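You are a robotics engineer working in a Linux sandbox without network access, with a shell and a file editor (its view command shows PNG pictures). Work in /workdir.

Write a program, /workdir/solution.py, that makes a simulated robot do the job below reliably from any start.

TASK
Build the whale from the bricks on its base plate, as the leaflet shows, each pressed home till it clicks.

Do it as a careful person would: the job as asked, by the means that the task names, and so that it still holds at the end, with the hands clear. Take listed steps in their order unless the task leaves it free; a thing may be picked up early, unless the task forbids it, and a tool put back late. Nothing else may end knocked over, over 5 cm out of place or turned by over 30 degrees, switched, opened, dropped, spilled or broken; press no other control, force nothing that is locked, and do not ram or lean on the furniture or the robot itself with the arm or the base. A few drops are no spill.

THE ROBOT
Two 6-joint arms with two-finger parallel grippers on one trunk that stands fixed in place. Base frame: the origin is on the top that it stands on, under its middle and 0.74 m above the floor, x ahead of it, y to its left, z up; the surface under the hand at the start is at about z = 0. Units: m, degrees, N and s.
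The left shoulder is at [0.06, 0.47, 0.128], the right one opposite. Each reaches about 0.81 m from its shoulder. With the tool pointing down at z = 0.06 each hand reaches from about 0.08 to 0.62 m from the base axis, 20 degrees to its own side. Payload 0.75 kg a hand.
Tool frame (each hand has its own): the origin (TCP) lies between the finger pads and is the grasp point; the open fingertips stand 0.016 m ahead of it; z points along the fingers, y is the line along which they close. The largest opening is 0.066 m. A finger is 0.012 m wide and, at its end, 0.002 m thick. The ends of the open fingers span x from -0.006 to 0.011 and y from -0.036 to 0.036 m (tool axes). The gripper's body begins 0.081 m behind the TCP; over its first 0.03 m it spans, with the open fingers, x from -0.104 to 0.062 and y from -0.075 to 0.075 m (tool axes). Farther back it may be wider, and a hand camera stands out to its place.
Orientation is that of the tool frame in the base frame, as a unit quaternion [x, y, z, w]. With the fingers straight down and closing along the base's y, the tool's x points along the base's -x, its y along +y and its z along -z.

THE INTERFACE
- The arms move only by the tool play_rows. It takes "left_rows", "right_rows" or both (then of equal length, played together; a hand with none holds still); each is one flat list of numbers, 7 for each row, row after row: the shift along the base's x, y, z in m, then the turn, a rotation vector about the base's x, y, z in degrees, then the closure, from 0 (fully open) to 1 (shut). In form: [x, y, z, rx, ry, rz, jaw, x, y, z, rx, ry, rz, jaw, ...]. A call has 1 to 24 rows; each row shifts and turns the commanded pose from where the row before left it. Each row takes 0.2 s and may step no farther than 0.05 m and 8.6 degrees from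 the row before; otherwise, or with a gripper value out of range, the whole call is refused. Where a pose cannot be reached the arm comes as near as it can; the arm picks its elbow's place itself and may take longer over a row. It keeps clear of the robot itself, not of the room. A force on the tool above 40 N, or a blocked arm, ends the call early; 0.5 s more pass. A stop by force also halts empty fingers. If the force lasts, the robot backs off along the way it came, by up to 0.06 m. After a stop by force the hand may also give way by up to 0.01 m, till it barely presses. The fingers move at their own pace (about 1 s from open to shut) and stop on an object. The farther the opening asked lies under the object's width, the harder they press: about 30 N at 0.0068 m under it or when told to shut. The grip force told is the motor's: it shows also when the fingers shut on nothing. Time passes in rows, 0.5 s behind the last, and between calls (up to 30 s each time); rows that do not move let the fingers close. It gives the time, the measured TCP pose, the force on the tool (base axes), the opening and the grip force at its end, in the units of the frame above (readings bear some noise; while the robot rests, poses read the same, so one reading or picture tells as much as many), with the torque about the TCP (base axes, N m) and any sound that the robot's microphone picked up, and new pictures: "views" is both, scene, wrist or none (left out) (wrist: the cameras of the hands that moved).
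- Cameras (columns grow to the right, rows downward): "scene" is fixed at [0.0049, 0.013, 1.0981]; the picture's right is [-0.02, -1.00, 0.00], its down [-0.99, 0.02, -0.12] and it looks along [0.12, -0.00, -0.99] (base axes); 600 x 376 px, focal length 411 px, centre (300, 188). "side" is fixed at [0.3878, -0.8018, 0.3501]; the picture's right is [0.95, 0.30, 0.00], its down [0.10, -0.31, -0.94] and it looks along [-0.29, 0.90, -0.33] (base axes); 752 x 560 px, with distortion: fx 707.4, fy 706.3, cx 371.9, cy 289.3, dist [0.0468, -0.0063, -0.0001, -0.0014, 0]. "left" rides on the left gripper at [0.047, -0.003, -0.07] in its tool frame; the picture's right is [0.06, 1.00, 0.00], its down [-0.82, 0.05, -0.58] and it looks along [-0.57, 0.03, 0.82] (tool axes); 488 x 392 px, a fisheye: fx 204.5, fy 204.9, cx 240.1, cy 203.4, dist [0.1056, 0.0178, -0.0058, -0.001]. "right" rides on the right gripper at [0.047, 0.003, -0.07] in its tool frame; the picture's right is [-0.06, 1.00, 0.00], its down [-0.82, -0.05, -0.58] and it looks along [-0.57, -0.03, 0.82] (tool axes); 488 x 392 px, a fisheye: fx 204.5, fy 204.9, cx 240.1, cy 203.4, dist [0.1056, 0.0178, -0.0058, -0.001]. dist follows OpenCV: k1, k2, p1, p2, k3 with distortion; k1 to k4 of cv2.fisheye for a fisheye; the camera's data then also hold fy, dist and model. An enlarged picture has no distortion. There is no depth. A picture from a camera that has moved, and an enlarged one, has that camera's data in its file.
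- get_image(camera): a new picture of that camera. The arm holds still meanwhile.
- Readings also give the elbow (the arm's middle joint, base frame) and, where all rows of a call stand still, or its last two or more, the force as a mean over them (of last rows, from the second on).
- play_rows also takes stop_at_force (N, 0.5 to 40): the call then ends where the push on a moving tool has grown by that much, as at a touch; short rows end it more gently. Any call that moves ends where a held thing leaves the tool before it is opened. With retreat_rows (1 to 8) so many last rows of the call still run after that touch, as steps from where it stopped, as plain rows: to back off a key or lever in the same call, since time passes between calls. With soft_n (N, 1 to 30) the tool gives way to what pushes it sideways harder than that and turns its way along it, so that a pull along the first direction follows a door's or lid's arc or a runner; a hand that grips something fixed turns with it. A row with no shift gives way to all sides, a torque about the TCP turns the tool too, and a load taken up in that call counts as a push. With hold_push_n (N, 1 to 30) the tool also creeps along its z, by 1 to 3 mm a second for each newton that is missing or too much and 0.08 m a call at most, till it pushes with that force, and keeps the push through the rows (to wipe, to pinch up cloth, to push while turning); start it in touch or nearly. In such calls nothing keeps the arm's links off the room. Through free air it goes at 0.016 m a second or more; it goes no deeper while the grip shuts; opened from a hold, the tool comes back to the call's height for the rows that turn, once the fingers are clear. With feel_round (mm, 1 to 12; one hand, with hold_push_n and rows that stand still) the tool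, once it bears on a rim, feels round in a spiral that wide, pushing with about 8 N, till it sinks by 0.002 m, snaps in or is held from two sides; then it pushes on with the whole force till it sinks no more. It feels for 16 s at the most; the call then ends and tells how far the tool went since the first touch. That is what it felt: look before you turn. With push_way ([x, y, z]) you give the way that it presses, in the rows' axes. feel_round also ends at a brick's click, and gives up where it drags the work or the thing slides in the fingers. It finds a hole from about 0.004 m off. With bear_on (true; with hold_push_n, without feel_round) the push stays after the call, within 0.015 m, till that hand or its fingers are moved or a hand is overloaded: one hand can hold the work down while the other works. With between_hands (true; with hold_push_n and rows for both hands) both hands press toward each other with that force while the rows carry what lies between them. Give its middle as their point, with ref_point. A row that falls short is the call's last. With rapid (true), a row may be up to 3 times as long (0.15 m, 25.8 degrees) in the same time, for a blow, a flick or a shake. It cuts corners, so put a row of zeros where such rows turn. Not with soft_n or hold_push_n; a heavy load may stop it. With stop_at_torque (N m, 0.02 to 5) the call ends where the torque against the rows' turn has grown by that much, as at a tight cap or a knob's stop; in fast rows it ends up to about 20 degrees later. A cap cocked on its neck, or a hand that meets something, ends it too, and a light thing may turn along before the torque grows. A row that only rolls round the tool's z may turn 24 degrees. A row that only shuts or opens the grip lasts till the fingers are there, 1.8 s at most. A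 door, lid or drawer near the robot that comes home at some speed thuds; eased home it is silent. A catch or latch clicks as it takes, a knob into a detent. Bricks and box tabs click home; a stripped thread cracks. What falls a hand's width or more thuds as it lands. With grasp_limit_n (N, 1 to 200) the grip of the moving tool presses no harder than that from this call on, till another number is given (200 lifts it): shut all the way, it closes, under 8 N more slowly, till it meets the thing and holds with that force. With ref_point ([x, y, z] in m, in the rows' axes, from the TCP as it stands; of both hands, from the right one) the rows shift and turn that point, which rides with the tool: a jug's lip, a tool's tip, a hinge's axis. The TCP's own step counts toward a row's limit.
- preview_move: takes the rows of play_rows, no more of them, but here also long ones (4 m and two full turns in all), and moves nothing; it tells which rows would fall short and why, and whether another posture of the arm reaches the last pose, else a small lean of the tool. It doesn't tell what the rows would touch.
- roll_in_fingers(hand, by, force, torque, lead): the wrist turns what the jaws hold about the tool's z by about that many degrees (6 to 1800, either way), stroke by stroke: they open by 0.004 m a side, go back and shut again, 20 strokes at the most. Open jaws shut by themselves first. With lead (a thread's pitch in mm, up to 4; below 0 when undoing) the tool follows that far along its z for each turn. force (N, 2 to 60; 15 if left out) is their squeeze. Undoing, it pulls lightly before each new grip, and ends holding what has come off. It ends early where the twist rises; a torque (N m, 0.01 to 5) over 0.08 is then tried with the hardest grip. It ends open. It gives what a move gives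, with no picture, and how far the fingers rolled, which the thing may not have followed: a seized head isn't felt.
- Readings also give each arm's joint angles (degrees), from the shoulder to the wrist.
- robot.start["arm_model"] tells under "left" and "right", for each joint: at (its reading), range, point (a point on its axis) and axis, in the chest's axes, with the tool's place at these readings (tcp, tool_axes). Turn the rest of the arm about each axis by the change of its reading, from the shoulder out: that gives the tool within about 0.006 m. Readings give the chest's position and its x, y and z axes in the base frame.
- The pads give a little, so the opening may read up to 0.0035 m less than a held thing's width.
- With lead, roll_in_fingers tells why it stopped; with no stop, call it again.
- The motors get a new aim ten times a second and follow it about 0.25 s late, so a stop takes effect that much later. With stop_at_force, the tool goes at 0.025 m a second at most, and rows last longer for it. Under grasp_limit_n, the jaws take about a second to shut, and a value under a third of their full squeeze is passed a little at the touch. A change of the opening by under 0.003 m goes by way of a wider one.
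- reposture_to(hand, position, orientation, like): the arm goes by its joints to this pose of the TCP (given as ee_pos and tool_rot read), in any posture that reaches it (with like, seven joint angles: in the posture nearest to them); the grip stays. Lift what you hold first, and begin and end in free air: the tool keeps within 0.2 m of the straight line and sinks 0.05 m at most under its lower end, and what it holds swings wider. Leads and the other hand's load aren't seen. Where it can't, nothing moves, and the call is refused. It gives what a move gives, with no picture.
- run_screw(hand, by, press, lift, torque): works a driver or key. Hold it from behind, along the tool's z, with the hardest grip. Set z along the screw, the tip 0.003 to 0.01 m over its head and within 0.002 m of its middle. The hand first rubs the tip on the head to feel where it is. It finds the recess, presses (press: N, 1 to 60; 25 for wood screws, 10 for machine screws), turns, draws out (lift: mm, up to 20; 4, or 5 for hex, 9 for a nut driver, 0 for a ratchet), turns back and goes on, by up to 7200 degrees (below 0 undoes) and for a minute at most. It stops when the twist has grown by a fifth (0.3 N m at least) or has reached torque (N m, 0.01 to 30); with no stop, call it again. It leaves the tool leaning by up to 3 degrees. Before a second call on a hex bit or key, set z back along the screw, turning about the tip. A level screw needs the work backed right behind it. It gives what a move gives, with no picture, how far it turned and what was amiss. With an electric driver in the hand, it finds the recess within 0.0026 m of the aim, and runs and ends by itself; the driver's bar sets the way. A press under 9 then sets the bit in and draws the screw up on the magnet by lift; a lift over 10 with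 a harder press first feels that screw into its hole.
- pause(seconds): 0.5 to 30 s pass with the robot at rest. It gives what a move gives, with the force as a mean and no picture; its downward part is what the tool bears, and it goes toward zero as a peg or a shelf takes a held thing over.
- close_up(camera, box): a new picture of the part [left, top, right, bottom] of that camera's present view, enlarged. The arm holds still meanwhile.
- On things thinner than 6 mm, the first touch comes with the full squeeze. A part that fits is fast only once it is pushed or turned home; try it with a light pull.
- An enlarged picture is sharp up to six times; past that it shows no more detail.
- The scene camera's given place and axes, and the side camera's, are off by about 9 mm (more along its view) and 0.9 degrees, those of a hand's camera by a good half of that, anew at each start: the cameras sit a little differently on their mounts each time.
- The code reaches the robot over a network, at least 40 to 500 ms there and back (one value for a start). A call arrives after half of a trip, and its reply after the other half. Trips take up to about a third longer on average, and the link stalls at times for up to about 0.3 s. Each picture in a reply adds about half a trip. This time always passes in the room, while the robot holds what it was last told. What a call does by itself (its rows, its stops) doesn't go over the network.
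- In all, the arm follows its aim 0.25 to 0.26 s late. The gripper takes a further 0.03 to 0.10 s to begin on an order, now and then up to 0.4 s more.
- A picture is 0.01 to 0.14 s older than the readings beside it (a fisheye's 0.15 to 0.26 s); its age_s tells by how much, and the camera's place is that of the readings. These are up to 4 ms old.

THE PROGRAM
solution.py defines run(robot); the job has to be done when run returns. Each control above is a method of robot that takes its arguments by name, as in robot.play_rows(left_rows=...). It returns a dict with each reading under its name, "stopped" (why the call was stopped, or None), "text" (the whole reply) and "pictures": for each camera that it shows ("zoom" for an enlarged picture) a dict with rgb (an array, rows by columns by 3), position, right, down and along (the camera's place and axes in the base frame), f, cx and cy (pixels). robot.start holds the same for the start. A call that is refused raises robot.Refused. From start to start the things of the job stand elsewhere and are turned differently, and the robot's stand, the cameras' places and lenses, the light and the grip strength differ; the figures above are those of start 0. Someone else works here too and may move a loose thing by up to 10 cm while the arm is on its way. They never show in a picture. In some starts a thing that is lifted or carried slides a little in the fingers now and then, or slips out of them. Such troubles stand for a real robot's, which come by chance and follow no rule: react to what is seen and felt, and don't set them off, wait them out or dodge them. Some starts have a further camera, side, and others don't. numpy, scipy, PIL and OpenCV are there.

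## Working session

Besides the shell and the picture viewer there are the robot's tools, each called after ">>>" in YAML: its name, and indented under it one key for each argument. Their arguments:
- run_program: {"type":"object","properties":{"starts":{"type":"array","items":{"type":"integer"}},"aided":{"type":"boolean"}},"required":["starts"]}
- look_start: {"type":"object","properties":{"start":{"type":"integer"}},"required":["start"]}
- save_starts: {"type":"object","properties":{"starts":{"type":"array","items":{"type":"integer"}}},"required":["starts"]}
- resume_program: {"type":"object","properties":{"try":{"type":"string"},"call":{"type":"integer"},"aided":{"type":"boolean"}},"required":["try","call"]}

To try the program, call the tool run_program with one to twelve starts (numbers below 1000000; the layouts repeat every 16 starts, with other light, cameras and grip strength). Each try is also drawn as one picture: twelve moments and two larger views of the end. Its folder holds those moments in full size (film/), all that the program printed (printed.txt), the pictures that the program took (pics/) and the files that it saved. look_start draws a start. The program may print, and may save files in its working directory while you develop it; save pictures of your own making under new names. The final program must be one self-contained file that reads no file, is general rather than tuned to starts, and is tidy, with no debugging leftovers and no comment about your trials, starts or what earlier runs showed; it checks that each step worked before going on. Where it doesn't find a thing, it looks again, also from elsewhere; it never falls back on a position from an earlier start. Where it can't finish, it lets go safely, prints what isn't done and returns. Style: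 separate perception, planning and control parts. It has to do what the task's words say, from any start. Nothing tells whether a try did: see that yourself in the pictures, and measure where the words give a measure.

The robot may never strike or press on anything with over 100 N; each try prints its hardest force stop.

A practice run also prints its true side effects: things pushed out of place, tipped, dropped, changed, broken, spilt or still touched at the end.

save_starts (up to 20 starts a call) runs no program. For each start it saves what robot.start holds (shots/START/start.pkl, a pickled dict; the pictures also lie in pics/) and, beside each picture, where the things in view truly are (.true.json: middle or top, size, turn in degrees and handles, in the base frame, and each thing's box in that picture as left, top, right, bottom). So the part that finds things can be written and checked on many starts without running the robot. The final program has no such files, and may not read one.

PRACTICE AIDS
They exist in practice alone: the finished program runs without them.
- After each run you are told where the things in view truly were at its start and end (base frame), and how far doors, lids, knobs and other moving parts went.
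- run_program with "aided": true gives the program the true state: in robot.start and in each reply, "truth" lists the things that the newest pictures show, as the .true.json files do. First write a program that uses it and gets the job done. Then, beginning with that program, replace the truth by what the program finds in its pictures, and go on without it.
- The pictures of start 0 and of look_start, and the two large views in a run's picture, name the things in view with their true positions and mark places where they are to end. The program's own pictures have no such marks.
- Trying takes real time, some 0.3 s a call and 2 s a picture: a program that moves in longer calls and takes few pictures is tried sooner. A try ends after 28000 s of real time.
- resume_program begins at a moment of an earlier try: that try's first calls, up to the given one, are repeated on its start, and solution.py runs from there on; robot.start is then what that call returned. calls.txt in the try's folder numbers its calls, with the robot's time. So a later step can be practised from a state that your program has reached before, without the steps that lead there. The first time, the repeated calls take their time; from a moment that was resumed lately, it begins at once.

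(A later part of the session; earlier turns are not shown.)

```bash
cd /workdir && cat src/d_scan.py src/e_table.py
```

```text
# =============================================================================
# Perception: finding the board, the base plate and the loose parts in a picture
# =============================================================================

WORK_AREA = np.array([[-0.1, -0.56], [0.56, 0.66]])
GROUND_LEVEL = 15 * MM
LEAST_PATCH = 300 * MM ** 2
FAIR_FIT = 0.42


# Colours as log(red/green), log(blue/green) and log brightness, each relative to the wood and the board.
# Every colour runs from how it looks in shade to how it looks in glare.
COLOURS = {
    "white": [(-0.15, 0.25, 0.15), (-0.13, 0.25, 0.7)],
    "grey": [(-0.2, 0.3, -0.5), (-0.2, 0.3, -0.1), (-0.17, 0.3, 0.1)],
    "red": [(1.3, 0.25, -0.9), (0.65, 0.25, -0.3), (0.1, 0.22, 0.4)],
    "blue": [(-1.3, 1.2, -1.3), (-0.7, 1.0, -0.6), (-0.4, 0.8, -0.25), (-0.25, 0.48, 0.1)],
    "light blue": [(-0.8, 0.65, -0.3), (-0.5, 0.5, 0.1), (-0.32, 0.4, 0.45)],
}
COLOUR_SPREAD, SHADOW_SPREAD = np.array([0.1, 0.1, 0.25]), 0.65


def colour_distance(tints, colour):
    stops = np.array(COLOURS[colour])
    track = np.concatenate([np.linspace(p, q, 6) for p, q in zip(stops, stops[1:])])
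    off = np.asarray(tints)[..., None, :] - track
    off[..., 2] *= np.where(off[..., 2] < 0, COLOUR_SPREAD[2] / SHADOW_SPREAD, 1)
    return np.linalg.norm(off / COLOUR_SPREAD, axis=-1).min(-1)


class Ground:
    """A picture laid out on the table's plane, with its cells sorted into bare, green and other."""

    CELL = 1.25 * MM

    def __init__(self, picture, hidden=None, area=WORK_AREA):
        self.picture, self.eye = picture, picture.frame[:3, 3]
        x, y = (np.arange(low, high, self.CELL) for low, high in np.transpose(area))
        self.points = np.dstack([*np.meshgrid(x, y), np.full((len(y), len(x)), GROUND_LEVEL)])
        seen = apply(inverse(picture.frame), self.points)
        pixels = picture.project(seen)
        self.visible = picture.contains(pixels) & (seen[..., 2] > 0)
        if hidden is not None:
            coarse = self.visible[::3, ::3].copy()
            coarse[coarse] = ~hidden(seen[::3, ::3][coarse])
            self.visible &= np.repeat(np.repeat(coarse, 3, 0), 3, 1)[:len(y), :len(x)]
        tone = np.log(cv2.GaussianBlur(sample(picture.rgb, pixels).astype(np.float32), (0, 0), 1.0) + 6)
        tints = np.dstack([tone[..., 0] - tone[..., 1], tone[..., 2] - tone[..., 1], tone.mean(2)])
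        tan = self.visible & (np.abs(tints[..., 0] - 0.22) < 0.25) & (np.abs(tints[..., 1] + 0.42) < 0.28)
        self.tints = tints - (np.median(tints[tan], 0) if tan.any() else (0.13, -0.3, 4.7))
        red, blue, light = np.moveaxis(self.tints, 2, 0)
        self.green = self.visible & (red < -0.17) & (blue < -0.1)
        cool = blue - 0.5 * red
        shadows = self.visible & ~self.green & (light < -0.25) & (cool < 0.3)
        if shadows.sum() > 300:
            cool = cool + np.clip(np.median(cool[shadows] / -light[shadows]), 0, 0.3) * np.clip(light, -0.8, 0)
        self.close = close = self.eye[2] < 0.6
        neutral = cool > (0.18 if close else 0.15)
        self.other = self.visible & ((neutral & (light > (-1.7 if close else -0.7)))
                                     | (blue - red > 0.95) | ((red > 0.2) & (blue > 0.08)))
        self.glare = (light > 0.15) & (cool > -0.5)
        self.bare = self.visible & ~self.other & ~neutral & (light > (-1.7 if close else -1.2))

    def around(self, patch, margin=40):
        """The piece of the ground round a patch, and the patch in it."""
        x, y, width, height = cv2.boundingRect(patch.astype(np.uint8))
        window = np.s_[max(y - margin, 0):y + height + margin, max(x - margin, 0):x + width + margin]
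        piece = copy.copy(self)
        for name in ("points", "visible", "tints", "green", "other", "glare", "bare"):
            setattr(piece, name, getattr(self, name)[window])
        return piece, patch[window]

    def cells(self, points):
        """Where points (base frame) appear on the plane, as columns and rows."""
        rays = points - self.eye
        flat = self.eye[:2] + rays[..., :2] * (GROUND_LEVEL - self.eye[2]) / rays[..., 2:]
        return (flat - self.points[0, 0, :2]) / self.CELL

    def at(self, mask, points):
        """The mask's value where each point appears; False outside the piece of ground."""
        columns, rows = np.round(self.cells(points)).astype(int).T
        inside = (columns >= 0) & (columns < mask.shape[1]) & (rows >= 0) & (rows < mask.shape[0])
        return inside & mask[rows * inside, columns * inside]

    def shows_bare(self, point):
        """Whether the picture shows that nothing lies at that point."""
        column, row = np.round(self.cells(point)).astype(int)
        window = self.bare[max(row - 6, 0):max(row + 7, 0), max(column - 6, 0):max(column + 7, 0)]
        return window.sum() > 0.9 * 13 ** 2

    def shows_all(self, patch):
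        return self.visible[grown(patch, 3)].mean() > 0.97

    def silhouette(self, body, place):
        corners = apply(place, body.corners())
        hull = cv2.convexHull(np.round(self.cells(np.r_[corners, corners + (0, 0, STUD_H / 2)])).astype(np.int32))
        return cv2.fillConvexPoly(np.zeros(self.visible.shape, np.uint8), hull, 1) > 0

    def patches(self, mask):
        """The connected pieces of a mask, without specks and threads."""
        mask = (mask & self.visible).astype(np.uint8)
        mask = cv2.morphologyEx(mask, cv2.MORPH_CLOSE, np.ones((3, 3), np.uint8))
        mask = cv2.morphologyEx(mask, cv2.MORPH_OPEN, np.ones((7, 7), np.uint8))
        count, labels, stats, _ = cv2.connectedComponentsWithStats(mask)
        return [labels == k for k in range(1, count) if stats[k, cv2.CC_STAT_AREA] * self.CELL ** 2 > LEAST_PATCH]

    def middle(self, patch, height):
        """The point at that height which is seen in the middle of the patch."""
        ray = self.points[patch].mean(0) - self.eye
        return self.eye + ray * (height - self.eye[2]) / ray[2]


def fit_standing(picture, body, place, level, reach, yaws, hidden=None, cell=0.8 * MM):
    """Best fit of a body that stands upright near `place` (base frame). The fit's pose is in the camera's frame."""
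    start = inverse(picture.frame) @ place
    firm, loose = (information_of((10 * MM, 10 * MM, height), (tilt, tilt, 10 * DEG), start[:3, :3])
                   for height, tilt in ((0.5 * MM, 0.1 * DEG), (3 * MM, 1.0 * DEG)))
    rough = max((fit_edges(picture, body, found, firm, hidden, widths=(1.0, 0.5))
                 for _, found in search_edges(picture, body, start, level, reach, yaws, hidden=hidden, cell=cell)),
                key=lambda fit: fit.score)
    return fit_edges(picture, body, rough.pose, loose, hidden, widths=(0.5, 0.3, 0.15))


def fit_near(picture, kind, guesses, hidden):
    """Fit a part that should be at the first of the poses (camera frame); if it isn't, search round each in turn."""
    spread = information_of(8 * MM, 5 * DEG)
    best = fit_edges(picture, kind.body, guesses[0], spread, hidden)
    for guess in guesses:
        if best.score < 0.6 - 0.08 * (guess is not guesses[0]):
            found = search_edges(picture, kind.body, guess, kind.shape.height, 12 * MM, np.arange(-9, 10, 3) * DEG,
                                 (-4 * MM, 0, 4 * MM), hidden)
            best = max([best] + [fit_edges(picture, kind.body, place, spread, hidden) for _, place in found],
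                       key=lambda fit: fit.score)
    return best


def upright(place, z=None):
    return flat_pose(place[0, 3], place[1, 3], place[2, 3] if z is None else z, yaw_of(place))


def find_board(picture):
    """The board's pose, with its y pointing away from the robot, and the score of the match."""
    place = flat_pose(*WORK_AREA.mean(0), 0, -np.pi / 2)
    for cell, reach, turn, step in ((4 * MM, 0.2, 30, 1.0), (1.2 * MM, 0.012, 1.2, 0.2)):
        score, found = search_edges(picture, Board(), inverse(picture.frame) @ place, Board.RIM_TOP, reach,
                                    np.arange(-turn, turn + step / 2, step) * DEG, cell=cell, keep=1)[0]
        place = picture.frame @ found
    return place, score


def floor_at(board, point):
    inside = (np.abs(apply(inverse(board), point)[:2]) < Board.HALF).all()
    return Board.FLOOR if inside else 0.0


def behind(board, point):
    """Whether the point lies beyond the board, where the leaflet stands."""
    return apply(inverse(board), point)[1] > Board.HALF[1] + 10 * MM


def fit_rim(picture, board, hidden):
    """The board's pose, shifted onto the pieces of its rim that a hand camera shows."""
    place = inverse(picture.frame) @ board
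    points, tangents, _ = visible_edges(picture, Board(), place, hidden, 2 * MM)
    near = np.linalg.norm(apply(place, points), axis=1) < 0.22
    offsets, shift = np.arange(-16, 16.1, 0.5) * MM, np.zeros(3)
    for axis in (0, 1):
        across = near & (np.abs(tangents[:, axis]) < 0.5)
        if across.sum() < 60:
            continue
        seen = apply(place, points[across] + offsets[:, None, None] * np.eye(3)[axis])
        pixels = picture.project(seen)
        normals = unit(picture.project(seen + 1e-4 * place[:3, 1 - axis]) - pixels) @ [[0, 1], [-1, 0]]
        gx, gy = (sample(g.mean(2), pixels) for g in picture.gradients(2.0))
        strength = np.abs(gx * normals[..., 0] + gy * normals[..., 1]) - np.abs(gx * normals[..., 1] - gy * normals[..., 0])
        scores = (np.sqrt(np.clip(strength, 0, 0.1) / 0.1) * picture.contains(pixels)).mean(1)
        if scores.max() > 0.45:
            shift[axis] = offsets[scores.argmax()]
    return board @ pose(shift)


def green_match(ground, body, place):
    """How well the green in the picture agrees with what would show of the base plate at that place (0 to 1)."""
    base, *parts = (ground.silhouette(single(shape), place @ seat) for shape, seat in body.members)
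    expected = base & ~np.any(parts, 0) & ground.visible & (ground.green | ~ground.glare)
    return (expected & ground.green).sum() / max((expected | ground.green).sum(), 1)


def fit_to_green(ground, body, place, hidden):
    """Fit the grid of green studs near `place`, then choose the stud at which outline and colour agree best."""
    picture, back = ground.picture, inverse(ground.picture.frame)
    ground = ground.around(np.linalg.norm((ground.points - place[:3, 3])[..., :2], axis=2) < 0.17, 0)[0]
    green = grown(ground.green, 4)

    def not_green(points):
        return ~ground.at(green, apply(picture.frame, points))

    def match(at):
        return green_match(ground, body, picture.frame @ at)

    def apart(one, other):
        return np.linalg.norm(difference(one, other)[:3]) > PITCH / 2

    start = back @ place
    spread = information_of(5 * MM, np.array([1, 1, 2] if ground.close else [0.3, 0.3, 2]) * DEG, start[:3, :3])
    grids = search_edges(picture, BASE_PLATE.body, start, PLATE_H + STUD_H / 2, 9 * MM, np.arange(-6, 7, 1.5) * DEG,
                         (-3 * MM, 0, 3 * MM), not_green, MM, keep=3)
    steps = [pose((i * PITCH, j * PITCH, 0)) for i in range(-4, 5) for j in range(-3, 4)]
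    best = max(steps, key=lambda step: match(grids[0][1] @ step))
    starts = [start] + [max((grid @ best @ step for step in steps if np.abs(step[:3, 3]).max() < 1.5 * PITCH), key=match)
                        for _, grid in grids]
    fits = [fit_edges(picture, body, at, spread, hidden, widths=(1.5, 0.7, 0.3), spacing=1.8) for at in starts]
    grid = max(fits, key=lambda fit: fit.score).pose
    if ground.close and max(fit.score for fit in fits) < 0.55:
        tilted = [grid @ pose(rotation=rot(4 * DEG * axis)) for axis in circle(6)[0]]
        fits += [fit_edges(picture, body, at, spread, hidden, widths=(1.5, 0.7, 0.3), spacing=1.8) for at in tilted]
        grid = max(fits, key=lambda fit: fit.score).pose
    starts = sorted((grid @ step for step in steps), key=match)[-2:]
    fits += [fit_edges(picture, body, at, spread, hidden, widths=(0.7, 0.3), spacing=1.8) for at in starts]
    merits = np.array([fit.score + 0.1 * fit.kind_scores[0] + 2 * match(fit.pose) - 0.03 * apart(fit.pose, start)
                       for fit in fits])
    best = fits[merits.argmax()]
    best.rivalled = any(apart(fit.pose, best.pose) and merit > merits.max() - 0.08 for fit, merit in zip(fits, merits))
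    best.score -= max(0.7 - match(best.pose), 0)
    return best


def find_assembly(ground, body, last, hidden=None):
    """Look for the base plate where it was last, and then wherever the picture is green."""
    best = Fit(np.eye(4)) if last is None else fit_to_green(ground, body, last, hidden)
    heading = 0.0 if last is None else yaw_of(last)
    green = cv2.morphologyEx(ground.green.astype(np.uint8), cv2.MORPH_CLOSE, np.ones((41, 41), np.uint8))
    for patch in sorted(ground.patches(green > 0), key=np.sum)[:-3:-1]:
        if best.score < FAIR_FIT and patch.sum() * ground.CELL ** 2 > np.prod(BASE_PLATE.shape.half):
            middle, sides, angle = cv2.minAreaRect(ground.points[patch][:, :2].astype(np.float32))
            yaw = (angle + 90 * (sides[0] < sides[1])) * DEG
            for turn in (0, np.pi / 2):
                place = flat_pose(*middle, Board.FLOOR, heading + wrap(yaw + turn - heading, np.pi))
                best = max(best, fit_to_green(ground, body, place, hidden), key=lambda fit: fit.score)
    return best


def grown(mask, cells):
    return cv2.dilate(mask.astype(np.uint8), np.ones((2 * cells + 1,) * 2, np.uint8)) > 0


class Sighting:
    """A loose part as it was seen: for each kind that it may be, a score and a pose."""

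    SURE, CLEAR = 1.1, 1.45

    def __init__(self, middle, tint, guesses):
        self.tint, self.guesses = tint, guesses
        self.kind = max(guesses, key=lambda kind: guesses[kind][0], default=None)
        self.score, self.pose = guesses[self.kind] if guesses else (0.0, pose(middle))
        self.known = self.score > self.SURE
        self.whole, self.inspected = True, False

    def distance(self, point):
        return np.linalg.norm(self.pose[:2, 3] - point[:2])

    def doubt(self, kind):
        """How unlikely it is that this is a part of the given kind."""
        if self.inspected:
            return 0.0 if self.known and self.kind is kind else np.inf
        if self.known and self.whole:
            return self.score - self.guesses.get(kind, (0.0,))[0]
        return 0.15 + 0.1 * colour_distance(self.tint, kind.colour)


def try_kind(ground, patch, kind, place, reach, board, hidden):
    """Fit one kind of part to a patch. The score sums how well edges, silhouette, studs, colour and height agree."""
    shape = kind.shape
    yaws = np.arange(0, shape.symmetry - 1e-3, min(12 * DEG, 3.5 * MM / shape.half[0]))
    fit = fit_standing(ground.picture, kind.body, place, shape.height, reach, yaws, hidden, (0.9 if ground.close else 1.2) * MM)
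    place = ground.picture.frame @ fit.pose
    outline = ground.silhouette(kind.body, place) & ground.visible
    both = outline & patch
    if not both.any():
        return 0.0, place
    overlap = 0.7 * both.sum() / patch.sum() + 0.3 - 1.5 * (outline & ~grown(patch, 1)).sum() / outline.sum()
    studs = 0.08 * len(shape.studs) * (fit.kind_scores[1] - 0.35)
    tints = ground.tints[both]
    richness = tints[:, 1] - tints[:, 0] if "blue" in kind.colour else np.ones(len(tints))
    off_colour = colour_distance(np.median(tints[richness >= np.percentile(richness, 60)], 0), kind.colour)
    washed_out = max((1.1 if kind.colour == "blue" else 0.0) - np.percentile(richness, 95), 0)
    off_height = (place[2, 3] - floor_at(board, place[:3, 3])) / (2 * MM + 0.02 * np.linalg.norm(fit.pose[:3, 3]))
    doubts = 0.03 * min(off_colour, 4) ** 2 + washed_out + 0.08 * min(abs(off_height), 3) ** 2
    return fit.score + overlap + studs - doubts, place


def identify(ground, patch, board, hidden):
    """Try the kinds that are as large as the patch; if none fits well, smaller ones, for parts may touch."""
    floor = floor_at(board, ground.middle(patch, GROUND_LEVEL))
    coloured = {colour: (colour_distance(ground.tints[patch][::7], colour) < 3).mean() for colour in COLOURS}
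    guesses = {}
    for least, most, reach in ((0.62, 1.45, 8 * MM), (1.45, 6, 35 * MM)) if ground.shows_all(patch) else ((0.4, 6, 35 * MM),):
        for kind in LOOSE_KINDS:
            place = pose(np.r_[ground.middle(patch, floor + 0.6 * kind.shape.height)[:2], floor])
            share = patch.sum() / max(ground.silhouette(kind.body, place).sum(), 1)
            if least <= share < most and share * coloured[kind.colour] > 0.4 * min(least, 1):
                guesses[kind] = try_kind(ground, patch, kind, place, reach, board, hidden)
        if any(score > Sighting.CLEAR for score, _ in guesses.values()):
            break
    sighting = Sighting(ground.middle(patch, GROUND_LEVEL), np.median(ground.tints[patch], 0), guesses)
    if sighting.known:
        patch = patch & grown(ground.silhouette(sighting.kind.body, sighting.pose), 13)
    sighting.whole = ground.shows_all(patch)
    return sighting


def find_parts(ground, board, hidden=None, wanted=lambda point, whole: True):
    """Sightings of the loose parts in the picture; a patch that fits no kind counts only if it lies by itself."""
    sightings = []
    patches = [ground.around(patch) for patch in ground.patches(ground.other)]
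    while patches:
        piece, patch = patches.pop()
        middle = piece.middle(patch, GROUND_LEVEL)
        border = grown(patch, 6) & ~grown(patch, 2) & piece.visible
        apart = piece.bare[border].sum() / max(border.sum(), 1)
        area = patch.sum() * piece.CELL ** 2
        if area > 0.009 or behind(board, middle) or apart < 0.55 or not wanted(middle, piece.shows_all(patch)):
            continue
        sighting = identify(piece, patch, board, hidden)
        if sighting.known:
            taken = grown(piece.silhouette(sighting.kind.body, sighting.pose), 4)
            patches += [(piece, rest) for rest in piece.patches(patch & ~taken)]
        if sighting.known or (apart > 0.9 and area < 0.005 and sighting.whole):
            sightings.append(sighting)
    return sightings


def attitudes(shape, tilt):
    """The distinct ways in which a part can be tipped by that angle, as poses about its middle."""
    axes = circle(4)[0] @ rot((0, 0, np.pi / 4)) if 0 < tilt < np.pi else np.eye(3)[:1]
    count = int(round(shape.symmetry / (np.pi / 2)))
    return [pose(rotation=rot(tilt * axis)) @ pose((0, 0, -shape.height / 2)) for axis in axes[:count]]


def find_stray(ground, kind, middles, hidden):
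    """The fit of a part that has fallen and lies anyhow, with its middle near one of the given points."""
    picture, shape = ground.picture, kind.shape
    step, spread, best = min(12 * DEG, 4 * MM / shape.half[0]), information_of(8 * MM, 10 * DEG), Fit(np.eye(4))
    for tilts in ((0,), (20,), (40, 90), (65, 180)):
        starts = []
        for tilt, middle in itertools.product(np.array(tilts) * DEG, middles):
            yaws = np.arange(0, (2 * np.pi if 0 < tilt < np.pi else shape.symmetry) - 1e-3, step)
            for attitude in attitudes(shape, tilt):
                body = Body([(shape, attitude)])
                found = search_edges(picture, body, inverse(picture.frame) @ pose(middle), 0.7 * body.corners()[:, 2].max(),
                                     15 * MM, yaws, cell=1.1 * MM, keep=2)
                starts += [(score, place @ attitude) for score, place in found]
        for _, start in sorted(starts, key=lambda item: -item[0])[:30]:
            fit = fit_edges(picture, kind.body, start, spread, hidden, widths=(1.5, 1.0, 0.6, 0.3))
            whole = len(visible_edges(picture, kind.body, fit.pose, None, 1.2 * MM)[0])
            patch = ground.silhouette(kind.body, picture.frame @ fit.pose) & ground.visible
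            if fit.count > max(0.55 * whole, 60) and patch.any():
                fit.score -= 0.5 * max(0.7 - ground.other[patch].mean(), 0)
                best = max(best, fit, key=lambda item: item.score)
        STRAYS.append((tilts, best.score, best.count))  #DBG
        if best.score > 0.55:
            break
    return best
STRAYS = []  #DBG


# =============================================================================
# Perception: the map of the table
# =============================================================================

class Table:
    """What is known of the table: the board, the base plate with the steps done on it, and the loose parts."""

    SAME_PLACE = 22 * MM

    def __init__(self):
        self.board = self.base = self.overview = None
        self.built, self.loose = [], []
        self.scene_shift = np.eye(4)

    @property
    def assembly(self):
        return Body([(BASE_PLATE.shape, np.eye(4))] + [(step.kind.shape, step.seat) for step in self.built])

    def standing(self, place):
        """The pose of a thing that stands flat on whatever is under that place."""
        return upright(place, floor_at(self.board, place[:3, 3]))

    def parts_near(self, point, distance):
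        return [part for part in self.loose if part.distance(point) < distance]

    def candidates(self, kind):
        return sorted((part for part in self.loose if part.doubt(kind) < 0.7), key=lambda part: part.doubt(kind))

    def see_from_above(self, picture):
        """Take stock from the overhead picture."""
        picture.frame = self.scene_shift @ picture.frame
        board, score = find_board(picture)
        if score < FAIR_FIT:
            return
        self.board = upright(board, 0.0)
        fit = find_assembly(Ground(picture), self.assembly, self.base)
        hidden = None
        if fit.score > FAIR_FIT:
            if self.base is None or not alike(picture.frame @ fit.pose, self.base, 10 * MM):
                self.base = self.standing(picture.frame @ fit.pose)
            hidden = cover((self.assembly, fit.pose, 3 * MM))
        self.overview = Ground(picture, hidden)
        self._update(self.overview, find_parts(self.overview, self.board, hidden))
        shot("scene", picture, (self.assembly, fit), *[(p.kind.body, Fit(inverse(picture.frame) @ p.pose, p.score)) for p in self.loose if p.kind], board=self.board, built=len(self.built))  #DBG
        log("scene board %.2f %s base %.2f %s" % (score, show(self.board), fit.score, show(self.base)), self.loose)  #DBG

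    def see_base(self, picture, covers, least=FAIR_FIT):
        """The fit of the base plate in a hand camera's picture, or None."""
        hidden = cover(*covers)
        fit = find_assembly(Ground(picture, hidden), self.assembly, self.base, hidden)
        shot("base", picture, (self.assembly, fit), covers=[(_desc(b), p, m) for b, p, m in covers], base=self.base, board=self.board)  #DBG
        return fit if fit.score > least else None

    def see_from_hand(self, picture, covers, middle, radius):
        """Take stock of what a hand camera shows round `middle`. Returns the sightings, nearest first."""
        hidden = cover(*covers, (self.assembly, inverse(picture.frame) @ self.base, 4 * MM))
        ground = Ground(picture, hidden, [middle[:2] - radius - 0.06, middle[:2] + radius + 0.06])
        log("rim", show(difference(fit_rim(picture, self.board, hidden), self.board)))  #DBG
        self.board = fit_rim(picture, self.board, hidden)

        def wanted(point, whole):
            away = np.linalg.norm((point - middle)[:2])
            return away < (radius if whole or not self.parts_near(point, 45 * MM) else 45 * MM)

        sightings = find_parts(ground, self.board, hidden, wanted)
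        sightings.sort(key=lambda part: part.distance(middle))
        self._update(ground, sightings)
        shot("scan", picture, *[(p.kind.body, Fit(inverse(picture.frame) @ p.pose, p.score)) for p in sightings if p.kind], covers=[(_desc(b), p, m) for b, p, m in covers], base=self.base, board=self.board, built=len(self.built), middle=middle, radius=radius)  #DBG
        log("scan", sightings)  #DBG
        return sightings

    def see_stray(self, picture, covers, kind, middle):
        """The pose of a part that lies awry near `middle`, on the table or on the whale; or None."""
        back, whale = inverse(picture.frame), self.assembly
        covers = covers + [(part.kind.body, back @ part.pose, 3 * MM) for part in self.parts_near(middle, 0.2)
                           if part.score > Sighting.CLEAR]
        built = [(Body(whale.members[1:]), back @ self.base, 3 * MM)] if self.built else []
        area = [middle[:2] - 0.16, middle[:2] + 0.16]
        ground = Ground(picture, cover(*covers, *built), area)
        middles = [ground.middle(patch, floor_at(self.board, middle) + height)
                   for patch in ground.patches(ground.other) if patch.sum() * ground.CELL ** 2 < 0.009
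                   and (colour_distance(ground.tints[patch][::7], kind.colour) < 3).mean() > 0.3
                   for height in np.array([8, 20]) * MM]
        middles = [point for point in middles if not behind(self.board, point)]
        if np.linalg.norm((middle - self.base[:3, 3])[:2]) < 0.1:
            studs = whale.studs()
            for x in np.arange(-60, 61, 20) * MM:
                tops = np.unique(studs[np.abs(studs[:, 0] - x) < PITCH, 2].round(4))[-2:]
                middles += [apply(self.base, (x, 0, top + STUD_H + kind.shape.height / 2)) for top in tops]
        fit = find_stray(Ground(picture, cover(*covers), area), kind, middles,
                         cover(*covers, (whale, back @ self.base, 1.0 * MM)))
        shot("stray", picture, (kind.body, fit), covers=[(_desc(b), p, m) for b, p, m in covers], base=self.base, board=self.board, built=len(self.built), middle=middle, kind=kind.name)  #DBG
        log("stray %.2f" % fit.score, show(picture.frame @ fit.pose), len(middles), STRAYS); del STRAYS[:]  #DBG
        place = picture.frame @ fit.pose
        return place if fit.score > FAIR_FIT and not behind(self.board, place[:3, 3]) else None

    def correct_overview(self, error):
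        """The overhead camera sits a little off its given place: shift all that it has shown and will show."""
        shift = pose(np.r_[error[:2], 0])
        self.board, self.scene_shift = shift @ self.board, shift @ self.scene_shift
        for part in self.loose:
            part.pose = shift @ part.pose

    def _update(self, ground, sightings):
        self.loose = [part for part in self.loose if not ground.shows_bare(part.pose[:3, 3] + (0, 0, PLATE_H))]
        for sighting in sightings:
            same = self.parts_near(sighting.pose[:3, 3], self.SAME_PLACE if sighting.whole else 45 * MM)
            if sighting.whole or not same:
                self.forget(*same)
                self.loose.append(sighting)

    def forget(self, *parts):
        self.loose = [part for part in self.loose if part not in parts]

    def note(self, kind, place):
        """A part of that kind has been put down there; with no kind, something unknown has been felt there."""
        self.loose.append(Sighting(place[:3, 3], np.zeros(3), {} if kind is None else {kind: (2.0, place)}))
```

```bash
cd /workdir && cat src/a_geometry.py src/z_debug.py
```

```text
import copy
import itertools

import cv2
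import numpy as np
from scipy.spatial.transform import Rotation

# =============================================================================
# Geometry: poses are 4x4 matrices, lengths are metres, angles are radians
# =============================================================================

MM = 1e-3
DEG = np.pi / 180


def unit(v):
    v = np.asarray(v, float)
    return v / np.maximum(np.linalg.norm(v, axis=-1, keepdims=True), 1e-12)


def wrap(angle, period=2 * np.pi):
    return (angle + period / 2) % period - period / 2


def rot(vector):
    return cv2.Rodrigues(np.asarray(vector, float))[0]


def rotvec(matrix):
    return Rotation.from_matrix(matrix).as_rotvec()


def pose(position=(0, 0, 0), rotation=None):
    out = np.eye(4)
    out[:3, 3] = position
    if rotation is not None:
        out[:3, :3] = rotation
    return out


def flat_pose(x, y, z, yaw=0.0):
    return pose((x, y, z), rot((0, 0, yaw)))


def inverse(p):
    return pose(-p[:3, :3].T @ p[:3, 3], p[:3, :3].T)


def apply(p, points):
    return np.asarray(points, float) @ p[:3, :3].T + p[:3, 3]


def yaw_of(p):
    return np.arctan2(p[1, 0], p[0, 0])


def tilt_of(p):
    return np.arccos(np.clip(p[2, 2], -1, 1))


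def nudged(p, step):
    """The pose shifted by step[:3] and turned about its own origin by step[3:] (outer axes)."""
    return pose(p[:3, 3] + step[:3], rot(step[3:]) @ p[:3, :3])


def difference(a, b):
    """The step that nudges pose b onto pose a."""
    return np.r_[a[:3, 3] - b[:3, 3], rotvec(a[:3, :3] @ b[:3, :3].T)]


def alike(a, b, distance, turn=3 * DEG):
    """Whether two poses agree in their place on the table and in their heading."""
    step = difference(a, b)
    return np.linalg.norm(step[:2]) < distance and abs(step[5]) < turn


# =============================================================================
# The parts
# =============================================================================

PITCH = 16 * MM
BRICK_H = 19.2 * MM
PLATE_H = 6.4 * MM
STUD_H = 4.2 * MM
STUD_R = 4.8 * MM
HOLE_R = 2.9 * MM
SLOPE_LIP = 7.0 * MM
SEAM = 0.25 * MM


class Shape:
    """A part's form. Origin: middle of its foot; x: its length; a slope falls towards +x."""

    def __init__(self, columns, rows, height, form="box"):
        self.columns, self.rows, self.height, self.form = columns, rows, height, form
        self.half = np.array([columns, rows]) * PITCH / 2 - SEAM
        self.symmetry = 2 * np.pi if form == "slope" else np.pi / 2 if columns == rows else np.pi
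        self.studs = PITCH * np.array([(i - (columns - 1) / 2, j - (rows - 1) / 2)
                                       for i in range(1 if form == "slope" else columns)
                                       for j in range(rows)])
        a, b = self.half
        if form == "round":
            angles = np.arange(24) * np.pi / 12
            ring = a * np.c_[np.cos(angles), np.sin(angles)]
            self.outline = ring
            self.corners = np.r_[np.c_[ring, np.zeros(24)], np.c_[ring, np.full(24, height)]]
            self.planes = np.r_[np.c_[ring / a, np.zeros(24), np.full(24, a)],
                                [[0, 0, 1, height], [0, 0, -1, 0]]]
            self.lines = []
            return
        section = [(-a, 0), (a, 0), (a, height), (-a, height)]
        if form == "slope":
            section[2:3] = [(a, SLOPE_LIP), (0, height)]
        n = len(section)
        self.outline = np.array([(-a, -b), (a, -b), (a, b), (-a, b)])
        self.corners = np.array([(x, y, z) for y in (-b, b) for x, z in section])
        planes, self.lines = [], []
        for k in range(n):
            p, q = self.corners[k], self.corners[(k + 1) % n]
            normal = unit((q[2] - p[2], 0, p[0] - q[0]))
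            planes.append(np.r_[normal, normal @ p])
            across = np.array([0, 2 * b, 0])
            self.lines += [(p, q, k, n), (p + across, q + across, k, n + 1), (p, p + across, k, (k - 1) % n)]
        self.planes = np.array(planes + [(0, -1, 0, b), (0, 1, 0, b)])

    def edges(self, eye, spacing):
        """Points on the edges that face the eye, their tangents and their kind (0 body, 1 hole, 2 stud)."""
        points, tangents, kinds = [], [], []

        def add(p, t, kind):
            points.append(p)
            tangents.append(np.broadcast_to(t, p.shape))
            kinds.append(np.full(len(p), kind))

        facing = self.planes[:, :3] @ eye > self.planes[:, 3]
        for p, q, one, other in self.lines:
            if facing[one] or facing[other]:
                count = max(2, int(np.linalg.norm(q - p) / spacing))
                add(p + ((np.arange(count) + 0.5) / count)[:, None] * (q - p), unit(q - p), 0)
        if self.form == "round":
            radial, along = circle(int(2 * np.pi * self.half[0] / spacing))
            near = radial @ eye > self.half[0]
            for level, seen in ((self.height, near | facing[-2]), (0, near | facing[-1])):
                add(radial[seen] * self.half[0] + (0, 0, level), along[seen], 0)
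        if eye[2] > self.height + STUD_H:
            radial, along = circle(max(10, int(2 * np.pi * HOLE_R / spacing)))
            centres = np.c_[self.studs, np.full(len(self.studs), self.height)]
            near = (unit((eye - centres) * (1, 1, 0)) @ radial.T).ravel()
            centres = np.repeat(centres, len(radial), 0)
            radial, along = (np.tile(v, (len(self.studs), 1)) for v in (radial, along))
            add(centres + radial * HOLE_R + (0, 0, STUD_H), along, 1)
            add((centres + radial * STUD_R)[near > 0.1], along[near > 0.1], 2)
            add((centres + radial * (STUD_R - 0.1 * MM) + (0, 0, STUD_H - 0.4 * MM))[near < -0.1],
                along[near < -0.1], 2)
        return np.concatenate(points), np.concatenate(tangents), np.concatenate(kinds)

    def hides(self, eye, points, margin=-0.2 * MM):
        """Which of the points this part, grown by the margin, hides from the eye."""
        hidden = convex_hides(self.planes, eye, points, margin)
        top = self.height + STUD_H + margin
        low = np.flatnonzero(~hidden & (points[:, 2] < top - 0.3 * MM))
        if len(low) and eye[2] > top:
            p = points[low]
            slant = (eye - p)[:, :2] / (eye[2] - p[:, 2:])
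            start = p[:, :2] + slant * np.maximum(self.height - p[:, 2:], 0)
            run = p[:, :2] + slant * (top - p[:, 2:]) - start
            offset = self.studs[None] - start[:, None]
            share = np.clip((offset * run[:, None]).sum(2) / ((run ** 2).sum(1)[:, None] + 1e-12), 0, 1)
            gap = ((offset - share[..., None] * run[:, None]) ** 2).sum(2)
            hidden[low] = gap.min(1) < (STUD_R + margin) ** 2
        return hidden


def circle(count):
    angles = (np.arange(count) + 0.5) * 2 * np.pi / count
    c, s, zero = np.cos(angles), np.sin(angles), np.zeros(count)
    return np.c_[c, s, zero], np.c_[-s, c, zero]


def ring_round(shape, margin=0.0, spacing=6 * MM):
    """Points round the foot of a part, at a margin from it."""
    if shape.form == "round":
        return circle(int(2 * np.pi * shape.half[0] / spacing))[0] * (shape.half[0] + margin)
    corners = np.c_[shape.outline + margin * np.sign(shape.outline), np.zeros(4)]
    return np.concatenate([np.linspace(p, q, int(np.linalg.norm(q - p) / spacing), endpoint=False)
                           for p, q in zip(corners, np.roll(corners, 1, 0))])


def convex_hides(planes, eye, points, margin):
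    """Which sight lines from the points to the eye cross the solid planes[:, :3] @ p <= planes[:, 3]."""
    room = planes[:, 3] + margin - points @ planes[:, :3].T
    rate = (eye - points) @ planes[:, :3].T
    share = room / np.where(np.abs(rate) < 1e-12, 1e-12, rate)
    enter = np.where(rate < 0, share, 0).max(1)
    leave = np.where(rate >= 0, share, 1).min(1)
    return np.maximum(enter, 0) < np.minimum(leave, 1)


class Body:
    """Parts that are fixed to each other: a list of (shape, pose in the body's frame)."""

    def __init__(self, members):
        self.members = list(members)

    def hides(self, eye, points, margin=-0.2 * MM):
        hidden = np.zeros(len(points), bool)
        for shape, place in self.members:
            back = inverse(place)
            hidden[~hidden] = shape.hides(apply(back, eye), apply(back, points[~hidden]), margin)
        return hidden

    def edges(self, eye, spacing):
        found = []
        for shape, place in self.members:
            p, t, kind = shape.edges(apply(inverse(place), eye), spacing)
            found.append((apply(place, p), t @ place[:3, :3].T, kind))
        points, tangents, kinds = (np.concatenate(x) for x in zip(*found))
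        seen = ~self.hides(eye, points + unit(eye - points) * 0.1 * MM)
        return points[seen], tangents[seen], kinds[seen]

    def corners(self):
        return np.concatenate([apply(place, shape.corners) for shape, place in self.members])

    def studs(self):
        """The feet of all studs, covered or not."""
        return np.concatenate([apply(place, np.c_[shape.studs, np.full(len(shape.studs), shape.height)])
                               for shape, place in self.members])


def single(shape):
    return Body([(shape, np.eye(4))])


class Board:
    """The building board: a shallow tray with a rim. Origin: middle of its foot; x: its length."""

    HALF = np.array([400 * MM, 135 * MM])
    FLOOR, RIM_TOP, RIM_WIDTH = 8 * MM, 14 * MM, 5 * MM
    SIGNS = np.array([(-1, -1), (1, -1), (1, 1), (-1, 1)])

    def corners(self):
        return np.c_[self.SIGNS * self.HALF, np.full(4, self.RIM_TOP)]

    def edges(self, eye, spacing):
        points, tangents = [], []
        for inset, level, facing in ((0, self.RIM_TOP, 0), (self.RIM_WIDTH, self.RIM_TOP, 0),
                                     (0, 0.0, 1), (self.RIM_WIDTH, self.FLOOR, -1)):
            ring = np.c_[self.SIGNS * (self.HALF - inset), np.full(4, level)]
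            for p, q in zip(ring, np.roll(ring, 1, 0)):
                if facing == 0 or (eye[2] < 0.6 and facing * np.cross(q - p, eye - p)[2] > 0):
                    points.append(np.linspace(p, q, int(np.linalg.norm(q - p) / spacing)))
                    tangents.append(np.broadcast_to(unit(q - p), points[-1].shape))
        points = np.concatenate(points)
        return points, np.concatenate(tangents), np.zeros(len(points), int)


class Kind:
    """A sort of part."""

    def __init__(self, colour, name, shape):
        self.colour, self.name, self.shape, self.body = colour, colour + " " + name, shape, single(shape)
        self.hue = "white" if colour == "grey" else colour


BASE_PLATE = Kind("green", "base plate", Shape(10, 6, PLATE_H))
WHITE_2X3 = Kind("white", "2x3 brick", Shape(3, 2, BRICK_H))
WHITE_2X4 = Kind("white", "2x4 brick", Shape(4, 2, BRICK_H))
GREY_2X6 = Kind("grey", "2x6 plate", Shape(6, 2, PLATE_H))
GREY_2X4 = Kind("grey", "2x4 plate", Shape(4, 2, PLATE_H))
WHITE_ROUND = Kind("white", "round plate", Shape(2, 2, PLATE_H, "round"))
RED_2X2 = Kind("red", "2x2 plate", Shape(2, 2, PLATE_H))
BLUE_PLATE = Kind("blue", "2x4 plate", Shape(4, 2, PLATE_H))
BLUE_2X4 = Kind("blue", "2x4 brick", Shape(4, 2, BRICK_H))
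BLUE_2X2 = Kind("blue", "2x2 brick", Shape(2, 2, BRICK_H))
BLUE_SLOPE = Kind("blue", "sloped brick", Shape(2, 2, BRICK_H, "slope"))
BLUE_ROUND = Kind("light blue", "round brick", Shape(2, 2, BRICK_H, "round"))


class Step:
    """A part and its seat on the base plate: its middle's column, the plates' heights under it, its turn."""

    def __init__(self, kind, column, level, turn=0):
        self.kind = kind
        self.seat = flat_pose((column - 4.5) * PITCH, 0, level * PLATE_H, turn * DEG)


# The whale in the leaflet's order. Every part is centred across the base plate; the tail is at column 1.
LEAFLET = [
    Step(WHITE_2X4, 6.5, 1), Step(WHITE_2X3, 3.0, 1),
    Step(GREY_2X6, 5.5, 4, 90),
    Step(BLUE_PLATE, 2.5, 4), Step(RED_2X2, 7.5, 4),
    Step(BLUE_2X4, 6.5, 5),
    Step(BLUE_SLOPE, 3.5, 5, 180), Step(BLUE_2X2, 1.5, 5),
    Step(GREY_2X4, 1.5, 8, 90),
    Step(BLUE_SLOPE, 7.5, 8),
    Step(BLUE_ROUND, 5.5, 8),
    Step(WHITE_ROUND, 5.5, 11),
]
LOOSE_KINDS = list(dict.fromkeys(step.kind for step in LEAFLET))


import pickle
np.set_printoptions(linewidth=220, suppress=True, precision=2)
STATE = {"clock": 0, "shots": [], "log": [], "n": 0, "moves": [], "setbacks": 0, "most": 4, "until": 1500}
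def log(*a): STATE["log"].append("%5.0f " % STATE["clock"] + " ".join(str(x) for x in a))
def show(p):
    if p is None: return "None"
    if np.ndim(p) == 1: return "(%.1f %.1f %.1f | %.1f %.1f %.1f)" % (*(p[:3] / MM), *(p[3:] / DEG))
    down = p[2, 2] < 0
    return "(%.0f %.0f %.1f y%.0f t%.1f)" % (*(p[:3, 3] / MM), (hand_yaw(p) if down else yaw_of(p)) / DEG, np.arccos(min(abs(p[2, 2]), 1)) / DEG)
Sighting.__repr__ = lambda s: "%s%s %.2f %s" % ("" if s.whole else "~", s.kind.name if s.kind else "?", s.score, show(s.pose))
def _desc(b):
    if isinstance(b, Fingers): return b.gap * 2
    return [(s.columns, s.rows, s.height, s.form, p) for s, p in b.members]
def shot(tag, pic, *items, **extra):
    if getattr(pic, "shot", None) is None:
        pic.shot = dict(n=STATE["n"], tag=tag, jpg=cv2.imencode(".jpg", pic.rgb, [1, 93])[1], frame=pic.frame, focal=pic.focal, centre=pic.centre, model=pic.model, dist=pic.dist, items=[], extra=extra)
        STATE["shots"].append(pic.shot); STATE["n"] += 1
        log("  #%d %s" % (pic.shot["n"], tag))
    pic.shot["items"] += [(tag, _desc(b), f.pose, f.score) for b, f in items]
def save():
    open("log.txt", "w").write("\n".join(STATE["log"]) + "\n")
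    pickle.dump(STATE["moves"], open("moves.pkl", "wb"))
    if STATE["shots"]:
        pickle.dump(STATE["shots"], open("shots%03d.pkl" % STATE["shots"][0]["n"], "wb")); STATE["shots"] = []
```

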